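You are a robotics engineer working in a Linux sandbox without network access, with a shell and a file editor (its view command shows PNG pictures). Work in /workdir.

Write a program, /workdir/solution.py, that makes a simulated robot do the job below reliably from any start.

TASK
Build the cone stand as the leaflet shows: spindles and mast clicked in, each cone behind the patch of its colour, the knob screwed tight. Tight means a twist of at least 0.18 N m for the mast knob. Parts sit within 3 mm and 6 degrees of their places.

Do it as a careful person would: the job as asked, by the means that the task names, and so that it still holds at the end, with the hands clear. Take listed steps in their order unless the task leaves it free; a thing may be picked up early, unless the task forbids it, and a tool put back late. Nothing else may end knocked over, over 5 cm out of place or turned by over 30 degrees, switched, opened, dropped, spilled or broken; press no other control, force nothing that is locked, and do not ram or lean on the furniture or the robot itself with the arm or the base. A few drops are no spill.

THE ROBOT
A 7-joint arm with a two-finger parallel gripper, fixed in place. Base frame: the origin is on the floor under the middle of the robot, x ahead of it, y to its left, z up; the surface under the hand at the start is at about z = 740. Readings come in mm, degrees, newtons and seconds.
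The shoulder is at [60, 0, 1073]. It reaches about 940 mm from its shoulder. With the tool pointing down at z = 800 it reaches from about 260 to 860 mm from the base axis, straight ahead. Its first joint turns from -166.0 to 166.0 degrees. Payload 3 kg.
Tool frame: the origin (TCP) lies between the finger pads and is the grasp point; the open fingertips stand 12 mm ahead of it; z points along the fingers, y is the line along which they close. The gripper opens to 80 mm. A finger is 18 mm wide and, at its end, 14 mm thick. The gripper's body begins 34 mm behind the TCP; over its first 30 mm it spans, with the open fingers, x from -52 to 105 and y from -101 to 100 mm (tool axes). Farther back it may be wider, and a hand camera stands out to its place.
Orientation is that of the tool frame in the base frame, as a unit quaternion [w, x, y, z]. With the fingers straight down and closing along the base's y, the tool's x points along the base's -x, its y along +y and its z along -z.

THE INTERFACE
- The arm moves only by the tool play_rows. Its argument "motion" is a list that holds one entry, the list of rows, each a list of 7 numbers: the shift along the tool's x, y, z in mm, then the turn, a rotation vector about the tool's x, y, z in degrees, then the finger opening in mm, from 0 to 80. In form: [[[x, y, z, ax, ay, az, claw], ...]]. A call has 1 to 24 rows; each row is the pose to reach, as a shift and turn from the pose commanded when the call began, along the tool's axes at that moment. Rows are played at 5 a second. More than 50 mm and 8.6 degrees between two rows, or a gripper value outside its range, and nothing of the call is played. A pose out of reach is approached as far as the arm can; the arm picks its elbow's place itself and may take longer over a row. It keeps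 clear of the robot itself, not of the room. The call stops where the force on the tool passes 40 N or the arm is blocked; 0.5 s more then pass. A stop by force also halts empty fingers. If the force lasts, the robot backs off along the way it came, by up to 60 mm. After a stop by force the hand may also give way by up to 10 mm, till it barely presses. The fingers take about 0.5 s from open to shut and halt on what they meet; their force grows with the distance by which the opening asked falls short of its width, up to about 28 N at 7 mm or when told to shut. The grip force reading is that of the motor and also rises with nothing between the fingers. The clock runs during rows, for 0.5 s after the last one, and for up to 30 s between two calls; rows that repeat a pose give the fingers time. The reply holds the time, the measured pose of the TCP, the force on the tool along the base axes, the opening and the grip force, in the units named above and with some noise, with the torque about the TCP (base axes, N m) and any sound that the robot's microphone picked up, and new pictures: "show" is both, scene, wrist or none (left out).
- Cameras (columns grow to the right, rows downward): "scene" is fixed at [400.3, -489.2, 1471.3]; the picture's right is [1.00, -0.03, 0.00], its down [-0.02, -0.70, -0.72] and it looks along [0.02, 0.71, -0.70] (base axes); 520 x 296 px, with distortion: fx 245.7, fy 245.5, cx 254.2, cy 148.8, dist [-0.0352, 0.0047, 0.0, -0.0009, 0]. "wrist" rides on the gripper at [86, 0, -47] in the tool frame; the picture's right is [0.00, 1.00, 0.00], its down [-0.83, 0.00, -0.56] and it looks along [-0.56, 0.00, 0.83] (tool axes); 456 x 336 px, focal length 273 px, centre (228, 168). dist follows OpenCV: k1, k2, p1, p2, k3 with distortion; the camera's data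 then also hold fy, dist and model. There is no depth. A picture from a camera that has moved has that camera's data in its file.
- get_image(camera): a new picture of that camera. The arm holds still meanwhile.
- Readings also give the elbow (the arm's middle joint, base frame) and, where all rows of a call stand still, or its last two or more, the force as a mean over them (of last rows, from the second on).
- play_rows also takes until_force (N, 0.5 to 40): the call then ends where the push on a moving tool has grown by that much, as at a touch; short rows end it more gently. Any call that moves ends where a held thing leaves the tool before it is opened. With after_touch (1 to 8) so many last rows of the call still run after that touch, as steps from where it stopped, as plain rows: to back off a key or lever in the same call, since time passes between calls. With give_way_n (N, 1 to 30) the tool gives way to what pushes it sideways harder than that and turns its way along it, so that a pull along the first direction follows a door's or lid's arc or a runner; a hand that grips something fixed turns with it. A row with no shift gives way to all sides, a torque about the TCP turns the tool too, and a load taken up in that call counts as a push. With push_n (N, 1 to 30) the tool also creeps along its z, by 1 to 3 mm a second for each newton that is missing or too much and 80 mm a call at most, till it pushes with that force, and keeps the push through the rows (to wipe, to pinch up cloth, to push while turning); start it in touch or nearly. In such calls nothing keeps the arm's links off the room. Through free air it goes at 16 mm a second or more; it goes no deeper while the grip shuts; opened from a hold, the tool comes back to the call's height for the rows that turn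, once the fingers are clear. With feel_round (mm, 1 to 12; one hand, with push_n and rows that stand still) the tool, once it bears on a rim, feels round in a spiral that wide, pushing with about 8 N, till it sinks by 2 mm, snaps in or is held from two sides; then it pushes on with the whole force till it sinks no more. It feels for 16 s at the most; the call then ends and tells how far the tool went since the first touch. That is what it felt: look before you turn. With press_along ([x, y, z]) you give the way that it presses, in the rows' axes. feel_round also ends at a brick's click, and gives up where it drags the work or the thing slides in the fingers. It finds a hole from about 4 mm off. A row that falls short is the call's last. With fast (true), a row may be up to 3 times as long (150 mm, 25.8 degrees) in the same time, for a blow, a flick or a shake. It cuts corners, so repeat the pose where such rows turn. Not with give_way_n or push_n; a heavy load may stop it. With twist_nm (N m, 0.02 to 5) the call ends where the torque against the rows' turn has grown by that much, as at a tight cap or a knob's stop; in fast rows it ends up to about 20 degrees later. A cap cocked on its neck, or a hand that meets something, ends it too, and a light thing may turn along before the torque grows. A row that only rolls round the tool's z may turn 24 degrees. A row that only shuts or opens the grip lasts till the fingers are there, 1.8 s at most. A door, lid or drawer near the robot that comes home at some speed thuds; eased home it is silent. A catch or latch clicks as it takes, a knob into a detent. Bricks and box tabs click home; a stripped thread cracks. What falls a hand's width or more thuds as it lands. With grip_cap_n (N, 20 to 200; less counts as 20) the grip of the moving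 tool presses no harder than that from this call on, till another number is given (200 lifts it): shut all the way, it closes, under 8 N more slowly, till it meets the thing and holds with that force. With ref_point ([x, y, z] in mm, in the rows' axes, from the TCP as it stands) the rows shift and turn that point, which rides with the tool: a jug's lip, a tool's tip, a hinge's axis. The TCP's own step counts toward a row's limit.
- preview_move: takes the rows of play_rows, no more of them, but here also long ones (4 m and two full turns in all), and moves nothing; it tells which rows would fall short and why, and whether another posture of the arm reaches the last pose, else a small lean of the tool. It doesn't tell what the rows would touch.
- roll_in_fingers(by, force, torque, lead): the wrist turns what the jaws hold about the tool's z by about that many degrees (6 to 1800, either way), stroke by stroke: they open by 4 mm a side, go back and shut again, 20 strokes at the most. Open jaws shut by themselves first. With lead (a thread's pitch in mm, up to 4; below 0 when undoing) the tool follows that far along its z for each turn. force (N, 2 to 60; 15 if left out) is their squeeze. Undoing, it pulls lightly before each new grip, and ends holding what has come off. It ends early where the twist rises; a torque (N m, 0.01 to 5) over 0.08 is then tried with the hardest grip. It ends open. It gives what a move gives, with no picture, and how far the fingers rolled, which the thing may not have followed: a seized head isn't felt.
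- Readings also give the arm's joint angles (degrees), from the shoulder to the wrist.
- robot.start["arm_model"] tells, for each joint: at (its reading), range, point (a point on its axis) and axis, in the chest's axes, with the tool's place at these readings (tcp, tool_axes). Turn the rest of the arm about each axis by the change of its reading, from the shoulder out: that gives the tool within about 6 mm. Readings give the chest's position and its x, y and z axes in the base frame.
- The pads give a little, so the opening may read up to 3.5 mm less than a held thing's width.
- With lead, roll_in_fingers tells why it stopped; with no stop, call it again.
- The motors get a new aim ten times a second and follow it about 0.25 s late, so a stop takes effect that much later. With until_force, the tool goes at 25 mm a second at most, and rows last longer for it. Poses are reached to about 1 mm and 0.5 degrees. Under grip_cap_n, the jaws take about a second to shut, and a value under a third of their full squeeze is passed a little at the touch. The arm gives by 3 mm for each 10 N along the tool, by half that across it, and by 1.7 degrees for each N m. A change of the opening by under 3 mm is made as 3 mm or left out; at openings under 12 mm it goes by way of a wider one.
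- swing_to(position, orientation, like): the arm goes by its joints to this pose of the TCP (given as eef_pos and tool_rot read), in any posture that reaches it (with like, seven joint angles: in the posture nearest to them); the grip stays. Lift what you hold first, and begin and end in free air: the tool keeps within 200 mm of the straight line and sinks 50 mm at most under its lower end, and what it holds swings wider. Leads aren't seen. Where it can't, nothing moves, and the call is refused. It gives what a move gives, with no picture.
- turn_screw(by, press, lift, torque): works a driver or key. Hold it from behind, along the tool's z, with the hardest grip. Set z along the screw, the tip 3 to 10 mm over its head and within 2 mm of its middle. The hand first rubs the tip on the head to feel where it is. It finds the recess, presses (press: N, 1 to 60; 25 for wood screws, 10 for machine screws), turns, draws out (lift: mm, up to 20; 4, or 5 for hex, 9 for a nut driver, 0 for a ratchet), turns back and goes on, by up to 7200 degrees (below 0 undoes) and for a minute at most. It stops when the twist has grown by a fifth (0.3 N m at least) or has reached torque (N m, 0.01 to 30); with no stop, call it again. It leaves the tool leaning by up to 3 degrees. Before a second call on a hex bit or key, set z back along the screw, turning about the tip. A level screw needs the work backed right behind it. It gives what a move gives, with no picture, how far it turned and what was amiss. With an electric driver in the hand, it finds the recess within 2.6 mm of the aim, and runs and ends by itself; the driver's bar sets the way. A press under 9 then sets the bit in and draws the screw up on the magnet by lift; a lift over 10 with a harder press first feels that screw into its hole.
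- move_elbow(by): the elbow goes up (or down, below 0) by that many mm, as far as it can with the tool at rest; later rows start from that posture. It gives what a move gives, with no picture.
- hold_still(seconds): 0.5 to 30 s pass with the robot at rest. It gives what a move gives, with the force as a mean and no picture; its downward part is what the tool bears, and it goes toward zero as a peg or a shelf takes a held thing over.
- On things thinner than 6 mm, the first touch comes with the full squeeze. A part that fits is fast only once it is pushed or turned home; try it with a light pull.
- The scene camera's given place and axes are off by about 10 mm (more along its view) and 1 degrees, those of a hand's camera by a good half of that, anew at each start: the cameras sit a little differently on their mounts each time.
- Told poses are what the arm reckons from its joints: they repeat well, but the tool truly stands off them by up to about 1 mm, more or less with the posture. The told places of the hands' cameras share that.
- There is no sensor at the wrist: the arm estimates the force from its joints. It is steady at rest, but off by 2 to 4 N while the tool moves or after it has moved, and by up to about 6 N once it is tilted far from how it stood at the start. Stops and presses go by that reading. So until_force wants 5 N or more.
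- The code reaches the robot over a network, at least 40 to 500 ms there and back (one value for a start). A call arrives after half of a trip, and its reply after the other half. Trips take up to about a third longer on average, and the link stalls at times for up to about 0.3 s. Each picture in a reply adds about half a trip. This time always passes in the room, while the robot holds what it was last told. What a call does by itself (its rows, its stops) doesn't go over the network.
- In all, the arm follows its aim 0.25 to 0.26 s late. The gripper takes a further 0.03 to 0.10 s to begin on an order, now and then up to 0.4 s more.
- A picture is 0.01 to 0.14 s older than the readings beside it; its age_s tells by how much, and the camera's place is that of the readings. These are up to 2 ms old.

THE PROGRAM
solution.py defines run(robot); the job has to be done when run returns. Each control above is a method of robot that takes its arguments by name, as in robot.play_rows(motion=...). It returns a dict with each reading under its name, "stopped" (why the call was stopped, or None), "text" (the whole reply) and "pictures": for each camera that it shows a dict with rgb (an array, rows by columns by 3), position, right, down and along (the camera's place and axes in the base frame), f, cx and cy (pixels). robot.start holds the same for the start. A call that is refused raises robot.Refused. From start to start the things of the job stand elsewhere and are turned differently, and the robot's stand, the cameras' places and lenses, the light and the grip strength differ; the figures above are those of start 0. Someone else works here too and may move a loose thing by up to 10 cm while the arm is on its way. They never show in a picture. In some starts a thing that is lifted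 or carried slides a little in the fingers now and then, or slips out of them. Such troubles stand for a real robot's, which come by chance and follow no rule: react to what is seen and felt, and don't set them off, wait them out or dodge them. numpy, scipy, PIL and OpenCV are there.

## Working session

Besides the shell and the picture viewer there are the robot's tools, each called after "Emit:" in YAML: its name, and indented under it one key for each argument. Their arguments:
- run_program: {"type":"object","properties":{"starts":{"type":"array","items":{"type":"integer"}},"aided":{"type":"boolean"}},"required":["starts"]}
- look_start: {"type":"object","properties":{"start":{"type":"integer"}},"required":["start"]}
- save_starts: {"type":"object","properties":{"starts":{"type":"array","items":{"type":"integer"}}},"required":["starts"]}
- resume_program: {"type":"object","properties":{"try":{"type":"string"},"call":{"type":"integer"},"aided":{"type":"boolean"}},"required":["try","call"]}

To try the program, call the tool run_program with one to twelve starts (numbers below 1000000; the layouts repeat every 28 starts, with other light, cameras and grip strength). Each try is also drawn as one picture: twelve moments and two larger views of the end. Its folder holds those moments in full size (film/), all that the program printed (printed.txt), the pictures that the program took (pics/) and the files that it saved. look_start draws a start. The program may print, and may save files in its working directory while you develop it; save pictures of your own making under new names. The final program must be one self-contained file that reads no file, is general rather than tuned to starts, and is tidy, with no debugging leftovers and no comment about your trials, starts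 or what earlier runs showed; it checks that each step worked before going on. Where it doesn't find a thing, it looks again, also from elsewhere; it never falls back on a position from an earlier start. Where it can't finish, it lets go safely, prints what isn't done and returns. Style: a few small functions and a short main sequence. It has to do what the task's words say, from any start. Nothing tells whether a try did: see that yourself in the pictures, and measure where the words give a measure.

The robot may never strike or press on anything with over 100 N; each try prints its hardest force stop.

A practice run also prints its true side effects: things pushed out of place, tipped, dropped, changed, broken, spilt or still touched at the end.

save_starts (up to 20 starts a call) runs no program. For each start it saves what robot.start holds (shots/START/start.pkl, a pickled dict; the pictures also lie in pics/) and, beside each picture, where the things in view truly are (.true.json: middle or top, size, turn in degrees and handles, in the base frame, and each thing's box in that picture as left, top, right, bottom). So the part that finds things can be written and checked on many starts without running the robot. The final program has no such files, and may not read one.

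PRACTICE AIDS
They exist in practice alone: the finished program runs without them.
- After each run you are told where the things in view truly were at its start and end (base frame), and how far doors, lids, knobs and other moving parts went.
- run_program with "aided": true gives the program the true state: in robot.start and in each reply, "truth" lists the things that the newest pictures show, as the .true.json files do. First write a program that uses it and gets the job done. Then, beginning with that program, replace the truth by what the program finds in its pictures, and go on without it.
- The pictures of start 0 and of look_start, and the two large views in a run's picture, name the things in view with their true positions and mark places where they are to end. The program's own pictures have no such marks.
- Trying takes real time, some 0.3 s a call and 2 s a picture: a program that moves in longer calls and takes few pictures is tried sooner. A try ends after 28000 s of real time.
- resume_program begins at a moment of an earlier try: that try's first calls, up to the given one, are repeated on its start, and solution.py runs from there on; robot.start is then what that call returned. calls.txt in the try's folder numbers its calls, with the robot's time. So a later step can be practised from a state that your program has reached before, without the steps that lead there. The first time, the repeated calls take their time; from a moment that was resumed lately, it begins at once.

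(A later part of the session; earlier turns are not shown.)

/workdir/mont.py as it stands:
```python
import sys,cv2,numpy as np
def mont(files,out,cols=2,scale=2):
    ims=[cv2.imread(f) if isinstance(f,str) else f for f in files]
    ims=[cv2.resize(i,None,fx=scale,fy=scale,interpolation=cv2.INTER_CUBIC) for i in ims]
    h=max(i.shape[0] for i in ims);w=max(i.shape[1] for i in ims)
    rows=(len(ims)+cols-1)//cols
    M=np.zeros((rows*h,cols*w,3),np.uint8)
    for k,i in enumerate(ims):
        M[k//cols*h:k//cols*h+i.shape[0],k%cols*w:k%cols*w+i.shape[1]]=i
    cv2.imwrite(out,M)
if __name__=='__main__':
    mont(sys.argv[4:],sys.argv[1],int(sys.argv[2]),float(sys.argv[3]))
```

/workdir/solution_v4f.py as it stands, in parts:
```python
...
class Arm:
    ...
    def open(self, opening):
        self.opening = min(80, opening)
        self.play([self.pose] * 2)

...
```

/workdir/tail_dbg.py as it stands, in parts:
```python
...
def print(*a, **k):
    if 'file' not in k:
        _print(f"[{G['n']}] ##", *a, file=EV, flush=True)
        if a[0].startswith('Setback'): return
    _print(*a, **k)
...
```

Emit:
run_program:
  starts: [223,224,225,226,227,259,246,240,237,238,232,249]

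```text
start 223: the program ran to its end; ended at 1280 s after 618 calls; force stops 0; side effects: none; picture: runs/042_start223/film.png
truly, at the start (base frame, mm): cone stand base middle [632.0, 156.0, 760.0], turned -63.0 degrees; cone dish middle [343.0, 336.0, 752.0], turned -45.0 degrees; cone holder middle [388.0, 467.0, 765.0], turned 34.0 degrees; overlock cone middle [857.0, 55.0, 798.0], turned -47.0 degrees; cone dish middle [292.0, 398.0, 750.0], turned -141.0 degrees; cone holder middle [576.0, 380.0, 765.0], turned -52.0 degrees; overlock cone middle [785.0, -13.0, 798.0], turned -47.0 degrees; cone dish middle [405.0, 398.0, 752.0], turned -45.0 degrees; cone holder middle [486.0, 375.0, 765.0], turned -85.0 degrees; overlock cone middle [919.0, -10.0, 798.0], turned -47.0 degrees; cone dish middle [438.0, 265.0, 752.0], turned 8.0 degrees; cone holder middle [508.0, 305.0, 765.0], turned -63.0 degrees; overlock cone middle [846.0, -79.0, 798.0], turned -47.0 degrees; thread guide bar middle [931.0, -102.0, 754.0], turned 43.0 degrees; spindle middle [482.0, 530.0, 788.0], turned -45.0 degrees; spindle middle [521.0, 490.0, 788.0], turned -45.0 degrees
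truly, at the end (base frame, mm): cone stand base middle [632.0, 156.0, 760.0], turned -63.0 degrees; cone dish middle [654.0, 113.0, 774.0], turned -83.0 degrees; overlock cone middle [579.0, 261.0, 823.0], turned -69.0 degrees; cone dish middle [578.0, 261.0, 774.0], turned 154.0 degrees; overlock cone middle [610.0, 199.0, 823.0], turned -9.0 degrees; cone dish middle [610.0, 198.0, 774.0], turned -97.0 degrees; overlock cone middle [655.0, 113.0, 823.0], turned -111.0 degrees; cone dish middle [687.0, 51.0, 774.0], turned -38.0 degrees; overlock cone middle [686.0, 50.0, 823.0], turned -15.0 degrees; thread guide bar middle [632.0, 156.0, 925.0], turned 120.0 degrees; square mast middle [632.0, 156.0, 846.0], turned -63.0 degrees; mast knob middle [632.0, 156.0, 942.0], turned 112.0 degrees; spindle board middle [452.0, 382.0, 755.0], turned -45.0 degrees; cone board middle [869.0, -37.0, 758.0], turned -47.0 degrees
Setback: the mast is not where it was.
The cone stand is built.

start 224: the program ran to its end; ended at 1463 s after 614 calls; force stops 0; side effects: none; picture: runs/042_start224/film.png
truly, at the start (base frame, mm): cone stand base middle [694.0, 279.0, 760.0], turned -127.0 degrees; cone dish middle [314.0, 363.0, 752.0], turned -44.0 degrees; cone holder middle [427.0, 384.0, 765.0], turned -51.0 degrees; overlock cone middle [779.0, 80.0, 798.0], turned -144.0 degrees; cone dish middle [361.0, 251.0, 752.0], turned 133.0 degrees; cone holder middle [438.0, 489.0, 765.0], turned -173.0 degrees; overlock cone middle [729.0, 2.0, 798.0], turned 145.0 degrees; cone dish middle [346.0, 445.0, 752.0], turned 21.0 degrees; cone holder middle [389.0, 320.0, 765.0], turned 53.0 degrees; overlock cone middle [870.0, 31.0, 798.0],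 turned -37.0 degrees; cone dish middle [468.0, 336.0, 752.0], turned -147.0 degrees; cone holder middle [525.0, 395.0, 765.0], turned -44.0 degrees; overlock cone middle [805.0, -61.0, 798.0], turned 65.0 degrees; thread guide bar middle [896.0, -58.0, 754.0], turned 53.0 degrees; spindle middle [449.0, 559.0, 788.0], turned -44.0 degrees; spindle middle [489.0, 520.0, 788.0], turned -44.0 degrees
truly, at the end (base frame, mm): cone stand base middle [694.0, 279.0, 760.0], turned -127.0 degrees; cone dish middle [623.0, 185.0, 774.0], turned -74.0 degrees; overlock cone middle [764.0, 373.0, 823.0], turned -121.0 degrees; cone dish middle [665.0, 241.0, 774.0], turned 157.0 degrees; overlock cone middle [722.0, 317.0, 823.0], turned 167.0 degrees; cone dish middle [723.0, 318.0, 774.0], turned -18.0 degrees; overlock cone middle [664.0, 241.0, 823.0], turned -36.0 degrees; cone dish middle [765.0, 374.0, 774.0], turned 122.0 degrees; overlock cone middle [623.0, 185.0, 823.0], turned 97.0 degrees; thread guide bar middle [694.0, 279.0, 925.0], turned 53.0 degrees; square mast middle [694.0, 279.0, 846.0], turned -37.0 degrees; mast knob middle [694.0, 279.0, 942.0], turned -11.0 degrees; spindle board middle [423.0, 410.0, 755.0], turned -44.0 degrees; cone board middle [825.0, -4.0, 758.0], turned -37.0 degrees
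Setback: the holder is not where it was.
The cone stand is built.

start 225: the program ran to its end; ended at 1277 s after 577 calls; force stops 0; side effects: none; picture: runs/042_start225/film.png
truly, at the start (base frame, mm): cone stand base middle [607.0, 257.0, 760.0], turned -118.0 degrees; cone dish middle [211.0, 527.0, 750.0], turned 40.0 degrees; cone holder middle [412.0, 549.0, 765.0], turned -139.0 degrees; overlock cone middle [743.0, 153.0, 798.0], turned -43.0 degrees; cone dish middle [255.0, 357.0, 752.0], turned 101.0 degrees; cone holder middle [360.0, 535.0, 765.0], turned -132.0 degrees; overlock cone middle [675.0, 79.0, 798.0], turned -43.0 degrees; cone dish middle [299.0, 504.0, 752.0], turned -45.0 degrees; cone holder middle [243.0, 463.0, 765.0], turned -150.0 degrees; overlock cone middle [809.0, 92.0, 798.0], turned -43.0 degrees; cone dish middle [382.0, 350.0, 750.0], turned 45.0 degrees; cone holder middle [467.0, 488.0, 765.0], turned -7.0 degrees; overlock cone middle [756.0, 29.0, 798.0], turned 82.0 degrees; thread guide bar middle [827.0, 0.0, 754.0], turned 47.0 degrees; spindle middle [375.0, 636.0, 788.0], turned -45.0 degrees; spindle middle [415.0, 596.0, 788.0], turned -45.0 degrees
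truly, at the end (base frame, mm): cone stand base middle [607.0, 258.0, 760.0], turned -118.0 degrees; cone dish middle [553.0, 153.0, 774.0], turned -37.0 degrees; overlock cone middle [662.0, 363.0, 823.0], turned -8.0 degrees; cone dish middle [585.0, 215.0, 774.0], turned 70.0 degrees; overlock cone middle [630.0, 300.0, 823.0], turned -21.0 degrees; cone dish middle [629.0, 300.0, 774.0], turned -129.0 degrees; overlock cone middle [585.0, 215.0, 823.0], turned -41.0 degrees; cone dish middle [662.0, 362.0, 774.0], turned -11.0 degrees; overlock cone middle [553.0, 153.0, 823.0], turned 98.0 degrees; thread guide bar middle [607.0, 257.0, 925.0], turned 62.0 degrees; square mast middle [607.0, 258.0, 846.0], turned -28.0 degrees; mast knob middle [607.0, 258.0, 942.0], turned -23.0 degrees; cone board middle [761.0, 61.0, 758.0], turned -43.0 degrees
Setback: the dish is not where it was.
The cone stand is built.

start 226: the program ran to its end; ended at 1590 s after 811 calls; force stops 0; side effects: none; picture: runs/042_start226/film.png
truly, at the start (base frame, mm): cone stand base middle [740.0, 224.0, 760.0], turned 49.0 degrees; cone dish middle [264.0, 413.0, 752.0], turned 27.0 degrees; cone holder middle [381.0, 521.0, 765.0], turned -44.0 degrees; overlock cone middle [809.0, 103.0, 798.0], turned -43.0 degrees; cone dish middle [335.0, 310.0, 752.0], turned 149.0 degrees; cone holder middle [421.0, 482.0, 765.0], turned -44.0 degrees; overlock cone middle [741.0, 30.0, 798.0], turned -43.0 degrees; cone dish middle [352.0, 435.0, 752.0], turned -44.0 degrees; cone holder middle [525.0, 182.0, 757.0], turned -30.0 degrees; overlock cone middle [875.0, 41.0, 798.0], turned -43.0 degrees; cone dish middle [432.0, 343.0, 752.0], turned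 87.0 degrees; cone holder middle [501.0, 404.0, 765.0], turned -44.0 degrees; overlock cone middle [806.0, -32.0, 798.0], turned -43.0 degrees; thread guide bar middle [838.0, -92.0, 754.0], turned 51.0 degrees; spindle middle [426.0, 567.0, 788.0], turned -44.0 degrees; spindle middle [467.0, 528.0, 788.0], turned -44.0 degrees
truly, at the end (base frame, mm): cone stand base middle [740.0, 224.0, 760.0], turned 49.0 degrees; cone dish middle [662.0, 135.0, 774.0], turned -5.0 degrees; overlock cone middle [662.0, 134.0, 823.0], turned 8.0 degrees; cone dish middle [771.0, 260.0, 774.0], turned 113.0 degrees; overlock cone middle [708.0, 188.0, 823.0], turned -31.0 degrees; cone dish middle [708.0, 187.0, 774.0], turned -22.0 degrees; overlock cone middle [770.0, 260.0, 823.0], turned -70.0 degrees; cone dish middle [817.0, 313.0, 774.0], turned 48.0 degrees; overlock cone middle [818.0, 312.0, 823.0], turned -81.0 degrees; thread guide bar middle [740.0, 224.0, 925.0], turned 49.0 degrees; square mast middle [740.0, 224.0, 846.0], turned 49.0 degrees; mast knob middle [740.0, 224.0, 942.0], turned -123.0 degrees; cone board middle [827.0, 11.0, 758.0], turned -43.0 degrees
Setback: the mast does not go in.
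The cone stand is built.

start 227: the program ran to its end; ended at 1219 s after 570 calls; force stops 0; side effects: none; picture: runs/042_start227/film.png
truly, at the start (base frame, mm): cone stand base middle [682.0, 329.0, 760.0], turned 67.0 degrees; cone dish middle [340.0, 461.0, 752.0], turned -31.0 degrees; cone holder middle [534.0, 447.0, 765.0], turned 46.0 degrees; overlock cone middle [844.0, 210.0, 798.0], turned 125.0 degrees; cone dish middle [462.0, 374.0, 752.0], turned 112.0 degrees; cone holder middle [424.0, 626.0, 765.0], turned -45.0 degrees; overlock cone middle [769.0, 109.0, 798.0], turned -44.0 degrees; cone dish middle [378.0, 528.0, 752.0], turned 146.0 degrees; cone holder middle [459.0, 591.0, 765.0], turned -53.0 degrees; overlock cone middle [904.0, 117.0, 798.0], turned -44.0 degrees; cone dish middle [479.0, 476.0, 752.0], turned -40.0 degrees; cone holder middle [562.0, 498.0, 765.0], turned 153.0 degrees; overlock cone middle [834.0, 46.0, 798.0], turned -44.0 degrees; thread guide bar middle [919.0, 26.0, 754.0], turned 46.0 degrees; spindle middle [473.0, 671.0, 788.0], turned -40.0 degrees; spindle middle [603.0, 564.0, 788.0], turned -40.0 degrees
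truly, at the end (base frame, mm): cone stand base middle [682.0, 329.0, 760.0], turned 67.0 degrees; cone dish middle [664.0, 286.0, 774.0], turned -74.0 degrees; cone holder middle [700.0, 374.0, 790.0], turned 43.0 degrees; overlock cone middle [636.0, 222.0, 823.0], turned 130.0 degrees; cone dish middle [700.0, 373.0, 774.0], turned 106.0 degrees; overlock cone middle [664.0, 285.0, 823.0], turned -31.0 degrees; cone dish middle [637.0, 221.0, 774.0], turned 92.0 degrees; overlock cone middle [701.0, 373.0, 823.0], turned -41.0 degrees; cone dish middle [728.0, 438.0, 774.0], turned -31.0 degrees; overlock cone middle [728.0, 438.0, 823.0], turned -62.0 degrees; thread guide bar middle [682.0, 330.0, 925.0], turned 66.0 degrees; square mast middle [682.0, 329.0, 846.0], turned -114.0 degrees; mast knob middle [682.0, 329.0, 942.0], turned -121.0 degrees; spindle board middle [460.0, 522.0, 755.0], turned -40.0 degrees; cone board middle [855.0, 89.0, 758.0], turned -44.0 degrees
The cone stand is built.

start 259: the program ran to its end; ended at 1480 s after 601 calls; force stops 0; side effects: none; picture: runs/042_start259/film.png
truly, at the start (base frame, mm): cone stand base middle [775.0, 323.0, 760.0], turned 34.0 degrees; cone dish middle [305.0, 540.0, 752.0], turned 124.0 degrees; cone holder middle [495.0, 348.0, 757.0], turned 161.0 degrees; overlock cone middle [845.0, 196.0, 798.0], turned -12.0 degrees; cone dish middle [407.0, 414.0, 752.0], turned -45.0 degrees; cone holder middle [475.0, 586.0, 765.0], turned -45.0 degrees; overlock cone middle [788.0, 124.0, 798.0], turned -45.0 degrees; cone dish middle [397.0, 581.0, 752.0], turned -140.0 degrees; cone holder middle [426.0, 641.0, 765.0], turned -88.0 degrees; overlock cone middle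 [923.0, 131.0, 798.0], turned -45.0 degrees; cone dish middle [511.0, 449.0, 752.0], turned 128.0 degrees; cone holder middle [561.0, 525.0, 765.0], turned -35.0 degrees; overlock cone middle [852.0, 60.0, 798.0], turned -45.0 degrees; thread guide bar middle [937.0, 39.0, 754.0], turned 45.0 degrees; spindle middle [481.0, 671.0, 788.0], turned -45.0 degrees; spindle middle [521.0, 632.0, 788.0], turned -45.0 degrees
truly, at the end (base frame, mm): cone stand base middle [738.0, 303.0, 760.0], turned 34.0 degrees; cone dish middle [640.0, 238.0, 774.0], turned 9.0 degrees; overlock cone middle [640.0, 237.0, 823.0], turned -18.0 degrees; cone dish middle [777.0, 330.0, 774.0], turned -127.0 degrees; overlock cone middle [699.0, 276.0, 823.0], turned -30.0 degrees; cone dish middle [698.0, 277.0, 774.0], turned -146.0 degrees; overlock cone middle [778.0, 330.0, 823.0], turned -49.0 degrees; cone dish middle [836.0, 369.0, 774.0], turned 20.0 degrees; overlock cone middle [836.0, 369.0, 823.0], turned -83.0 degrees; thread guide bar middle [738.0, 303.0, 925.0], turned 34.0 degrees; square mast middle [738.0, 303.0, 846.0], turned -146.0 degrees; mast knob middle [738.0, 303.0, 942.0], turned -55.0 degrees; cone board middle [873.0, 103.0, 758.0], turned -45.0 degrees
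The cone stand is built.

start 246: the program ran to its end; ended at 1459 s after 645 calls; force stops 0; side effects: none; picture: runs/042_start246/film.png
truly, at the start (base frame, mm): cone stand base middle [762.0, 292.0, 760.0], turned 45.0 degrees; cone dish middle [297.0, 496.0, 752.0], turned 9.0 degrees; cone holder middle [373.0, 593.0, 765.0], turned -106.0 degrees; overlock cone middle [832.0, 206.0, 798.0], turned -132.0 degrees; cone dish middle [388.0, 436.0, 752.0], turned -50.0 degrees; cone holder middle [409.0, 539.0, 765.0], turned -74.0 degrees; overlock cone middle [779.0, 136.0, 798.0], turned -49.0 degrees; cone dish middle [453.0, 492.0, 752.0], turned -145.0 degrees; cone holder middle [507.0, 559.0, 765.0], turned -50.0 degrees; overlock cone middle [914.0, 134.0, 798.0], turned -49.0 degrees; cone dish middle [501.0, 345.0, 744.0], turned 158.0 degrees; cone holder middle [429.0, 611.0, 765.0], turned 100.0 degrees; overlock cone middle [838.0, 68.0, 798.0], turned -49.0 degrees; thread guide bar middle [921.0, 41.0, 754.0], turned 41.0 degrees; spindle middle [485.0, 686.0, 788.0], turned -50.0 degrees; spindle middle [521.0, 643.0, 788.0], turned -50.0 degrees
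truly, at the end (base frame, mm): cone stand base middle [732.0, 278.0, 760.0], turned 45.0 degrees; cone dish middle [649.0, 194.0, 774.0], turned -5.0 degrees; overlock cone middle [649.0, 194.0, 823.0], turned 175.0 degrees; cone dish middle [699.0, 243.0, 774.0], turned -82.0 degrees; overlock cone middle [698.0, 244.0, 823.0], turned -44.0 degrees; cone dish middle [766.0, 312.0, 774.0], turned 134.0 degrees; overlock cone middle [765.0, 312.0, 823.0], turned -36.0 degrees; cone dish middle [815.0, 361.0, 774.0], turned 138.0 degrees; overlock cone middle [814.0, 361.0, 823.0], turned -77.0 degrees; thread guide bar middle [732.0, 278.0, 925.0], turned 45.0 degrees; square mast middle [732.0, 278.0, 846.0], turned -135.0 degrees; mast knob middle [732.0, 278.0, 942.0], turned -61.0 degrees; cone board middle [862.0, 109.0, 758.0], turned -49.0 degrees
Setback: the cone is not where it was.
Setback: the guide bar is not where it was.
The cone stand is built.

start 240: the program ran to its end; ended at 1453 s after 728 calls; force stops 0; side effects: none; picture: runs/042_start240/film.png
truly, at the start (base frame, mm): cone stand base middle [515.0, 266.0, 760.0], turned 62.0 degrees; cone dish middle [172.0, 377.0, 752.0], turned 37.0 degrees; cone holder middle [392.0, 482.0, 765.0], turned 62.0 degrees; overlock cone middle [718.0, 124.0, 798.0], turned -45.0 degrees; cone dish middle [305.0, 312.0, 752.0], turned 156.0 degrees; cone holder middle [334.0, 515.0, 765.0], turned -45.0 degrees; overlock cone middle [647.0, 53.0, 798.0], turned -45.0 degrees; cone dish middle [264.0, 469.0, 752.0], turned -45.0 degrees; cone holder middle [444.0, 385.0, 752.0], turned -129.0 degrees; overlock cone middle [781.0, 60.0, 798.0], turned -45.0 degrees;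 cone dish middle [330.0, 416.0, 752.0], turned -9.0 degrees; cone holder middle [389.0, 320.0, 752.0], turned -138.0 degrees; overlock cone middle [711.0, -11.0, 798.0], turned -45.0 degrees; thread guide bar middle [841.0, 33.0, 754.0], turned -133.0 degrees; spindle middle [340.0, 600.0, 788.0], turned -45.0 degrees; spindle middle [380.0, 561.0, 788.0], turned -45.0 degrees
truly, at the end (base frame, mm): cone stand base middle [516.0, 266.0, 760.0], turned 63.0 degrees; cone dish middle [461.0, 161.0, 774.0], turned -26.0 degrees; overlock cone middle [462.0, 160.0, 823.0], turned -22.0 degrees; cone dish middle [538.0, 308.0, 774.0], turned 157.0 degrees; overlock cone middle [494.0, 225.0, 823.0], turned -21.0 degrees; cone dish middle [493.0, 223.0, 774.0], turned -14.0 degrees; overlock cone middle [539.0, 308.0, 823.0], turned -21.0 degrees; cone dish middle [570.0, 370.0, 774.0], turned -25.0 degrees; overlock cone middle [571.0, 370.0, 823.0], turned -2.0 degrees; thread guide bar middle [516.0, 266.0, 925.0], turned -118.0 degrees; square mast middle [516.0, 266.0, 846.0], turned -27.0 degrees; mast knob middle [516.0, 266.0, 942.0], turned 16.0 degrees; spindle board middle [311.0, 452.0, 755.0], turned -45.0 degrees; cone board middle [732.0, 32.0, 758.0], turned -45.0 degrees
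Setback: the holder is not where it was.
Setback: the holder is not where it was.
Setback: the guide bar is not where it was.
The cone stand is built.

start 237: the program ran to its end; ended at 1264 s after 561 calls; force stops 0; side effects: none; picture: runs/042_start237/film.png
truly, at the start (base frame, mm): cone stand base middle [667.0, 243.0, 760.0], turned -39.0 degrees; cone dish middle [246.0, 325.0, 752.0], turned -75.0 degrees; cone holder middle [355.0, 485.0, 765.0], turned -41.0 degrees; overlock cone middle [788.0, 53.0, 798.0], turned -45.0 degrees; cone dish middle [357.0, 199.0, 752.0], turned 77.0 degrees; cone holder middle [387.0, 458.0, 765.0], turned -40.0 degrees; overlock cone middle [718.0, -18.0, 798.0], turned -45.0 degrees; cone dish middle [320.0, 384.0, 752.0], turned -85.0 degrees; cone holder middle [440.0, 412.0, 765.0], turned -41.0 degrees; overlock cone middle [837.0, -14.0, 798.0], turned 71.0 degrees; cone dish middle [411.0, 347.0, 752.0], turned 11.0 degrees; cone holder middle [508.0, 388.0, 765.0], turned -67.0 degrees; overlock cone middle [781.0, -81.0, 798.0], turned -45.0 degrees; thread guide bar middle [866.0, -103.0, 754.0], turned 45.0 degrees; spindle middle [398.0, 534.0, 788.0], turned -41.0 degrees; spindle middle [440.0, 498.0, 788.0], turned -41.0 degrees
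truly, at the end (base frame, mm): cone stand base middle [667.0, 243.0, 760.0], turned -39.0 degrees; cone dish middle [575.0, 318.0, 774.0], turned -101.0 degrees; overlock cone middle [576.0, 317.0, 823.0], turned 70.0 degrees; cone dish middle [704.0, 212.0, 774.0], turned 108.0 degrees; overlock cone middle [629.0, 273.0, 823.0], turned -23.0 degrees; cone dish middle [629.0, 273.0, 774.0], turned -77.0 degrees; overlock cone middle [704.0, 212.0, 823.0], turned 41.0 degrees; cone dish middle [758.0, 168.0, 774.0], turned 63.0 degrees; overlock cone middle [758.0, 167.0, 823.0], turned -20.0 degrees; thread guide bar middle [666.0, 243.0, 925.0], turned 140.0 degrees; square mast middle [667.0, 243.0, 846.0], turned -40.0 degrees; mast knob middle [667.0, 243.0, 942.0], turned 144.0 degrees; cone board middle [803.0, -39.0, 758.0], turned -45.0 degrees; spindle board middle [380.0, 385.0, 755.0], turned -41.0 degrees
The cone stand is built.

start 238: the program ran to its end; ended at 1320 s after 604 calls; force stops 0; side effects: none; picture: runs/042_start238/film.png
truly, at the start (base frame, mm): cone stand base middle [739.0, 266.0, 760.0], turned 30.0 degrees; cone dish middle [318.0, 392.0, 752.0], turned 52.0 degrees; cone holder middle [341.0, 493.0, 765.0], turned -87.0 degrees; overlock cone middle [861.0, 124.0, 798.0], turned -47.0 degrees; cone dish middle [379.0, 338.0, 752.0], turned 38.0 degrees; cone holder middle [515.0, 368.0, 765.0], turned 65.0 degrees; overlock cone middle [815.0, 63.0, 798.0], turned -157.0 degrees; cone dish middle [456.0, 538.0, 752.0], turned -71.0 degrees; cone holder middle [535.0, 421.0, 765.0], turned -142.0 degrees; overlock cone middle [923.0, 59.0, 798.0], turned -47.0 degrees; cone dish middle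 [469.0, 405.0, 752.0], turned -45.0 degrees; cone holder middle [623.0, 420.0, 752.0], turned 73.0 degrees; overlock cone middle [867.0, -2.0, 798.0], turned 169.0 degrees; thread guide bar middle [935.0, -34.0, 754.0], turned 43.0 degrees; spindle middle [481.0, 600.0, 788.0], turned -45.0 degrees; spindle middle [521.0, 561.0, 788.0], turned -45.0 degrees
truly, at the end (base frame, mm): cone stand base middle [739.0, 266.0, 760.0], turned 30.0 degrees; cone dish middle [636.0, 208.0, 774.0], turned 10.0 degrees; overlock cone middle [637.0, 208.0, 823.0], turned -30.0 degrees; cone dish middle [780.0, 290.0, 774.0], turned 20.0 degrees; overlock cone middle [697.0, 241.0, 823.0], turned -153.0 degrees; cone dish middle [697.0, 242.0, 774.0], turned -84.0 degrees; overlock cone middle [780.0, 290.0, 823.0], turned -18.0 degrees; cone dish middle [841.0, 325.0, 774.0], turned -7.0 degrees; overlock cone middle [840.0, 326.0, 823.0], turned 153.0 degrees; thread guide bar middle [739.0, 266.0, 925.0], turned 30.0 degrees; square mast middle [739.0, 266.0, 846.0], turned 30.0 degrees; mast knob middle [739.0, 266.0, 942.0], turned 112.0 degrees; cone board middle [873.0, 32.0, 758.0], turned -47.0 degrees
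The cone stand is built.

start 232: the program ran to its end; ended at 1379 s after 637 calls; force stops 0; side effects: none; picture: runs/042_start232/film.png
truly, at the start (base frame, mm): cone stand base middle [368.0, 584.0, 760.0], turned 91.0 degrees; cone dish middle [-69.0, 437.0, 752.0], turned -4.0 degrees; cone holder middle [-103.0, 677.0, 765.0], turned 88.0 degrees; overlock cone middle [515.0, 644.0, 798.0], turned 3.0 degrees; cone dish middle [25.0, 432.0, 752.0], turned 151.0 degrees; cone holder middle [-9.0, 594.0, 765.0], turned -123.0 degrees; overlock cone middle [520.0, 544.0, 798.0], turned 3.0 degrees; cone dish middle [-97.0, 579.0, 752.0], turned 12.0 degrees; cone holder middle [1.0, 544.0, 765.0], turned -91.0 degrees; overlock cone middle [605.0, 649.0, 798.0], turned 3.0 degrees; cone dish middle [150.0, 511.0, 744.0], turned -100.0 degrees; cone holder middle [60.0, 582.0, 765.0], turned -152.0 degrees; overlock cone middle [610.0, 549.0, 798.0], turned 3.0 degrees; thread guide bar middle [683.0, 598.0, 754.0], turned 93.0 degrees; spindle middle [-90.0, 715.0, 788.0], turned -1.0 degrees; spindle middle [-34.0, 715.0, 788.0], turned -1.0 degrees
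truly, at the end (base frame, mm): cone stand base middle [369.0, 584.0, 760.0], turned 91.0 degrees; cone dish middle [370.0, 536.0, 774.0], turned -52.0 degrees; overlock cone middle [373.0, 465.0, 823.0], turned 29.0 degrees; cone dish middle [368.0, 632.0, 774.0], turned 169.0 degrees; overlock cone middle [370.0, 536.0, 823.0], turned 13.0 degrees; cone dish middle [372.0, 466.0, 774.0], turned -28.0 degrees; cone holder middle [367.0, 632.0, 790.0], turned -135.0 degrees; overlock cone middle [367.0, 633.0, 823.0], turned -29.0 degrees; cone dish middle [365.0, 702.0, 774.0], turned -147.0 degrees; overlock cone middle [367.0, 703.0, 823.0], turned 55.0 degrees; thread guide bar middle [369.0, 584.0, 925.0], turned 91.0 degrees; square mast middle [369.0, 584.0, 846.0], turned -89.0 degrees; mast knob middle [369.0, 584.0, 942.0], turned 12.0 degrees; cone board middle [593.0, 593.0, 758.0], turned 3.0 degrees
Setback: the holder is not where it was.
The cone stand is built.

start 249: the program ran to its end; ended at 1391 s after 574 calls; force stops 0; side effects: none; picture: runs/042_start249/film.png
truly, at the start (base frame, mm): cone stand base middle [740.0, 273.0, 760.0], turned 34.0 degrees; cone dish middle [276.0, 365.0, 752.0], turned 133.0 degrees; cone holder middle [477.0, 252.0, 757.0], turned -2.0 degrees; overlock cone middle [796.0, 105.0, 798.0], turned -43.0 degrees; cone dish middle [342.0, 284.0, 752.0], turned -153.0 degrees; cone holder middle [399.0, 532.0, 765.0], turned 129.0 degrees; overlock cone middle [740.0, 28.0, 798.0], turned 115.0 degrees; cone dish middle [354.0, 462.0, 752.0], turned 162.0 degrees; cone holder middle [479.0, 440.0, 765.0], turned -45.0 degrees; overlock cone middle [861.0, 43.0, 798.0], turned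 -43.0 degrees; cone dish middle [413.0, 335.0, 752.0], turned 166.0 degrees; cone holder middle [519.0, 400.0, 765.0], turned -45.0 degrees; overlock cone middle [792.0, -29.0, 798.0], turned -43.0 degrees; thread guide bar middle [878.0, -48.0, 754.0], turned 47.0 degrees; spindle middle [446.0, 565.0, 788.0], turned -45.0 degrees; spindle middle [486.0, 525.0, 788.0], turned -45.0 degrees
truly, at the end (base frame, mm): cone stand base middle [740.0, 273.0, 760.0], turned 34.0 degrees; cone dish middle [642.0, 207.0, 774.0], turned 87.0 degrees; overlock cone middle [642.0, 206.0, 823.0], turned -20.0 degrees; cone dish middle [779.0, 300.0, 774.0], turned 131.0 degrees; overlock cone middle [700.0, 246.0, 823.0], turned 138.0 degrees; cone dish middle [700.0, 246.0, 774.0], turned 148.0 degrees; overlock cone middle [778.0, 299.0, 823.0], turned -56.0 degrees; overlock cone middle [837.0, 339.0, 823.0], turned -119.0 degrees; thread guide bar middle [740.0, 273.0, 925.0], turned 34.0 degrees; square mast middle [740.0, 273.0, 846.0], turned -56.0 degrees; mast knob middle [740.0, 273.0, 942.0], turned -47.0 degrees; cone board middle [812.0, 14.0, 758.0], turned -43.0 degrees
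The cone stand is built.
```

```bash
cd /workdir; cmp solution.py runs/042_start249/solution.py && echo same; python3 -m pyflakes solution.py; grep -n "#" solution.py | grep -v "# ------" | cut -c1-150; python3 - <<'P'
import glob,cv2,numpy as np
from mont import mont
ims=[]
for s in (223,224,225,226,227,259,246,240,237,238,232,249):
    f=sorted(glob.glob(f'runs/042_start{s}/pics/*wrist.png'))[-5:]
    def score(x):
        h=cv2.cvtColor(cv2.imread(x),cv2.COLOR_BGR2HSV).astype(int)[:280]
        blue=((h[...,0]>105)&(h[...,0]<128)&(h[...,1]>110)).sum(); purple=((h[...,0]>140)&(h[...,0]<166)&(h[...,1]>130)).sum()
        return min(blue,purple)
    for x in sorted(f,key=score)[-2:]:
        im=cv2.imread(x)[:290]; cv2.putText(im,str(s),(4,20),0,.7,(255,0,0),2); ims.append(im)
mont(ims,'v/a.png',4,.85)
P
```

```text
same
167:    colour: object       # what the first solid looks like: a word, or (hue, spread, least saturation)
169:    marks: tuple = ()    # holes and prints on faces that look up, or at height 0 down
170:    stand: tuple = ()    # the wooden fixture in which it waits on its board
171:    repeat: int = 0      # the turn about its axis after which it is the same; 0 if round
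172:    rests: tuple = (0,)  # the tilts at which it may be found
173:    leans: tuple = ()    # more tilts, with one end up on something
174:    lays: tuple = (0,)   # the tilts at which it may be put down
175:    grip: float = 0      # where it is held, above its foot
176:    width: float = 0     # how thick it is there
177:    seat: float = 0      # the height of its foot in the finished stand
178:    entry: float = 0     # how far above its seat it meets its hole or pin
179:    slack: float = 0     # how far it may be left to slide home by itself
213:EASEL = (box(-20, 310, 180, 450, x=94),)  # the room under and behind the leaflet
216:TIGHT = .26  # N m for the knob, with a margin over the 0.18 asked for
262:WRIST = (peg(-62, 62, 62), peg(-38, 62, 50, x=80))  # with the forearm's bulge, which is on its left
269:GLIMPSE = .15  # a view that shows less of a thing is of no use in measuring it
270:STEELY = .78   # how much a rod that is really there looks like steel
272:ACROSS = np.array([-1, 1, -.4, -.2, 0, .2, .4])  # in widths of a rod: beside it, then on it
290:        self.blinds = []  # the corners of what rides with the hand and hides the room
462:    heights = np.r_[-6, -2, top + 2, top + 6, np.linspace(1, body - 1, 20)]  # beyond its ends, then along it
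565:        self.mounted = []  # pairs of a part and its pose on the base
566:        self.missing = []  # the kind of each part that has yet to be found
567:        self.refuted = []  # parts that seemed to be there, but that the fingers did not get
568:        self.shunned = []  # poses of the tool at which something went wrong
871:REACH = 712       # how far the wrist goes from the shoulder with ease
872:FULL_REACH = 718  # and at a pinch
936:        self.held, self.in_hand, self.origin = None, None, None  # a part, its pose in the tool's frame, where it lay
1045:RISE = 45   # how far the hand keeps back from a part, and lifts it to draw it out of its stand
1046:PLAY = 12   # how much wider than a part the fingers open
1047:HOVER = 20  # how far above its entry a part is looked at
1048:TIP = 1.5   # how far the fingertips stay above the ground
1049:THIN = 6    # with a shorter strip of a part between the pads, the fingertips go right down to the ground
1051:# start, end: the part's poses; hold: the tool in the part's frame; drop: how far above the end the part is let go;
1052:# twist: how far the fingers turn the part about the vertical as they close
1212:        return Grasp()  # propped up, it cannot be measured well enough for its hole
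1486:    if kind is SPINDLE and is_fallen_rod(part):  # one view tells no more than that it is there
1580:PECK = 1.4  # the step between the places at which a part is tried, round where its hole was seen
1630:        arm.push(8, feel_round=3)  # this goes right down to the seat, so the hand needs room there
1735:RETRIES = 12  # how many setbacks and detours a step may take
python3.13: No module named pyflakes
```

View /workdir/v/a.png

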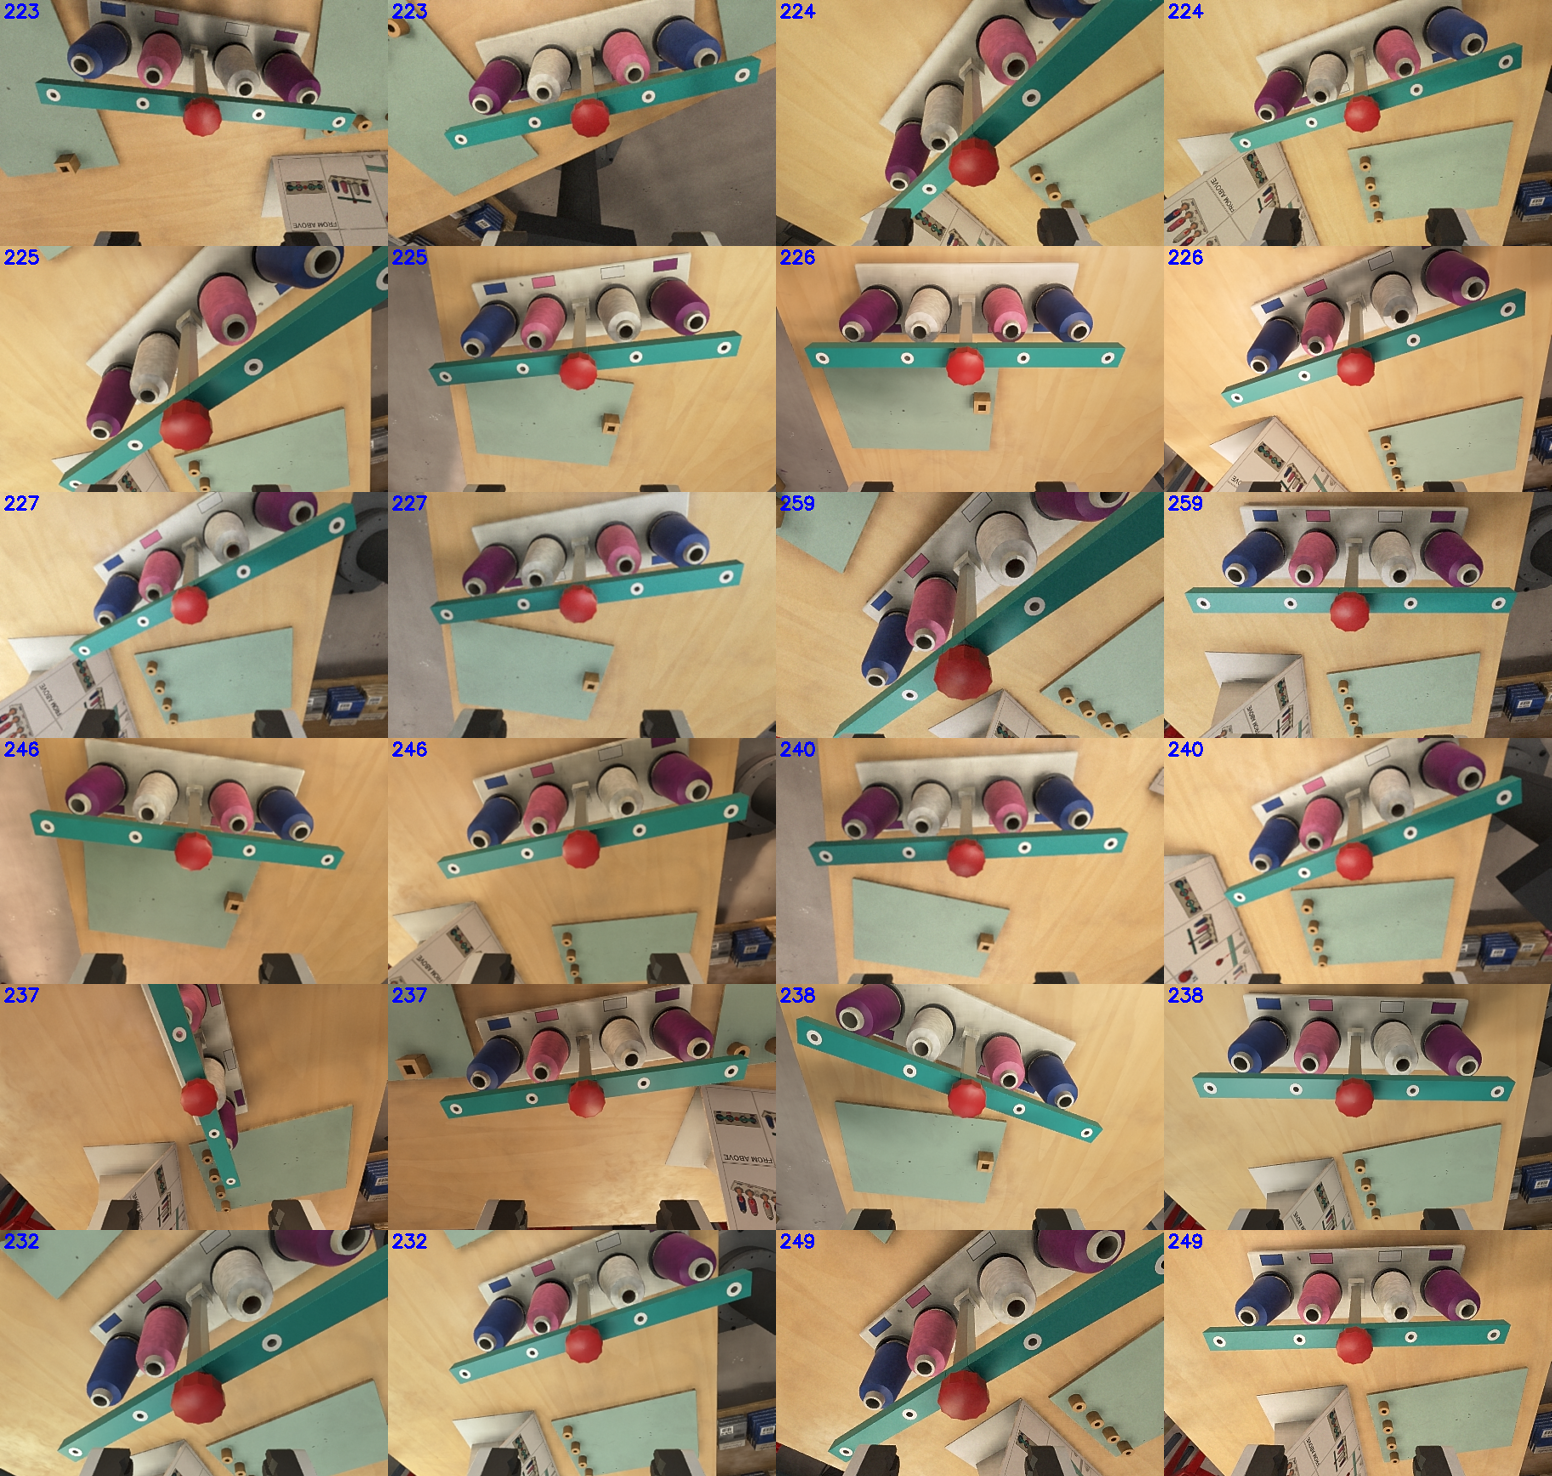

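```bash
cd /workdir && cmp solution.py solution_v4f.py && echo "identical to the tried version" && python3 -c "import ast;ast.parse(open('solution.py').read());print('parses')" && wc -l solution.py && grep -nE "open\(|pickle|np\.load|imread|imwrite|truth" solution.py; ls -d */ | head -40
```

```text
identical to the tried version
parses
1846 solution.py
1014:    def open(self, opening):
1499:    arm.open(0)
1520:    arm.open(max(arm.gap, arm.opening) + PLAY)
1540:    arm.open(0)
1555:    arm.open(0)
1674:    arm.open(0)
finds/
pics/
runs/
scenes/
shots/
src/
src_v1/
src_v2/
src_v3a/
src_v3b/
src_v3c/
src_v3d/
src_v3e/
src_v3f/
src_v3g/
src_v3h/
src_v4a/
src_v4b/
src_v4c/
src_v4d/
src_v4f/
start0/
v/
```

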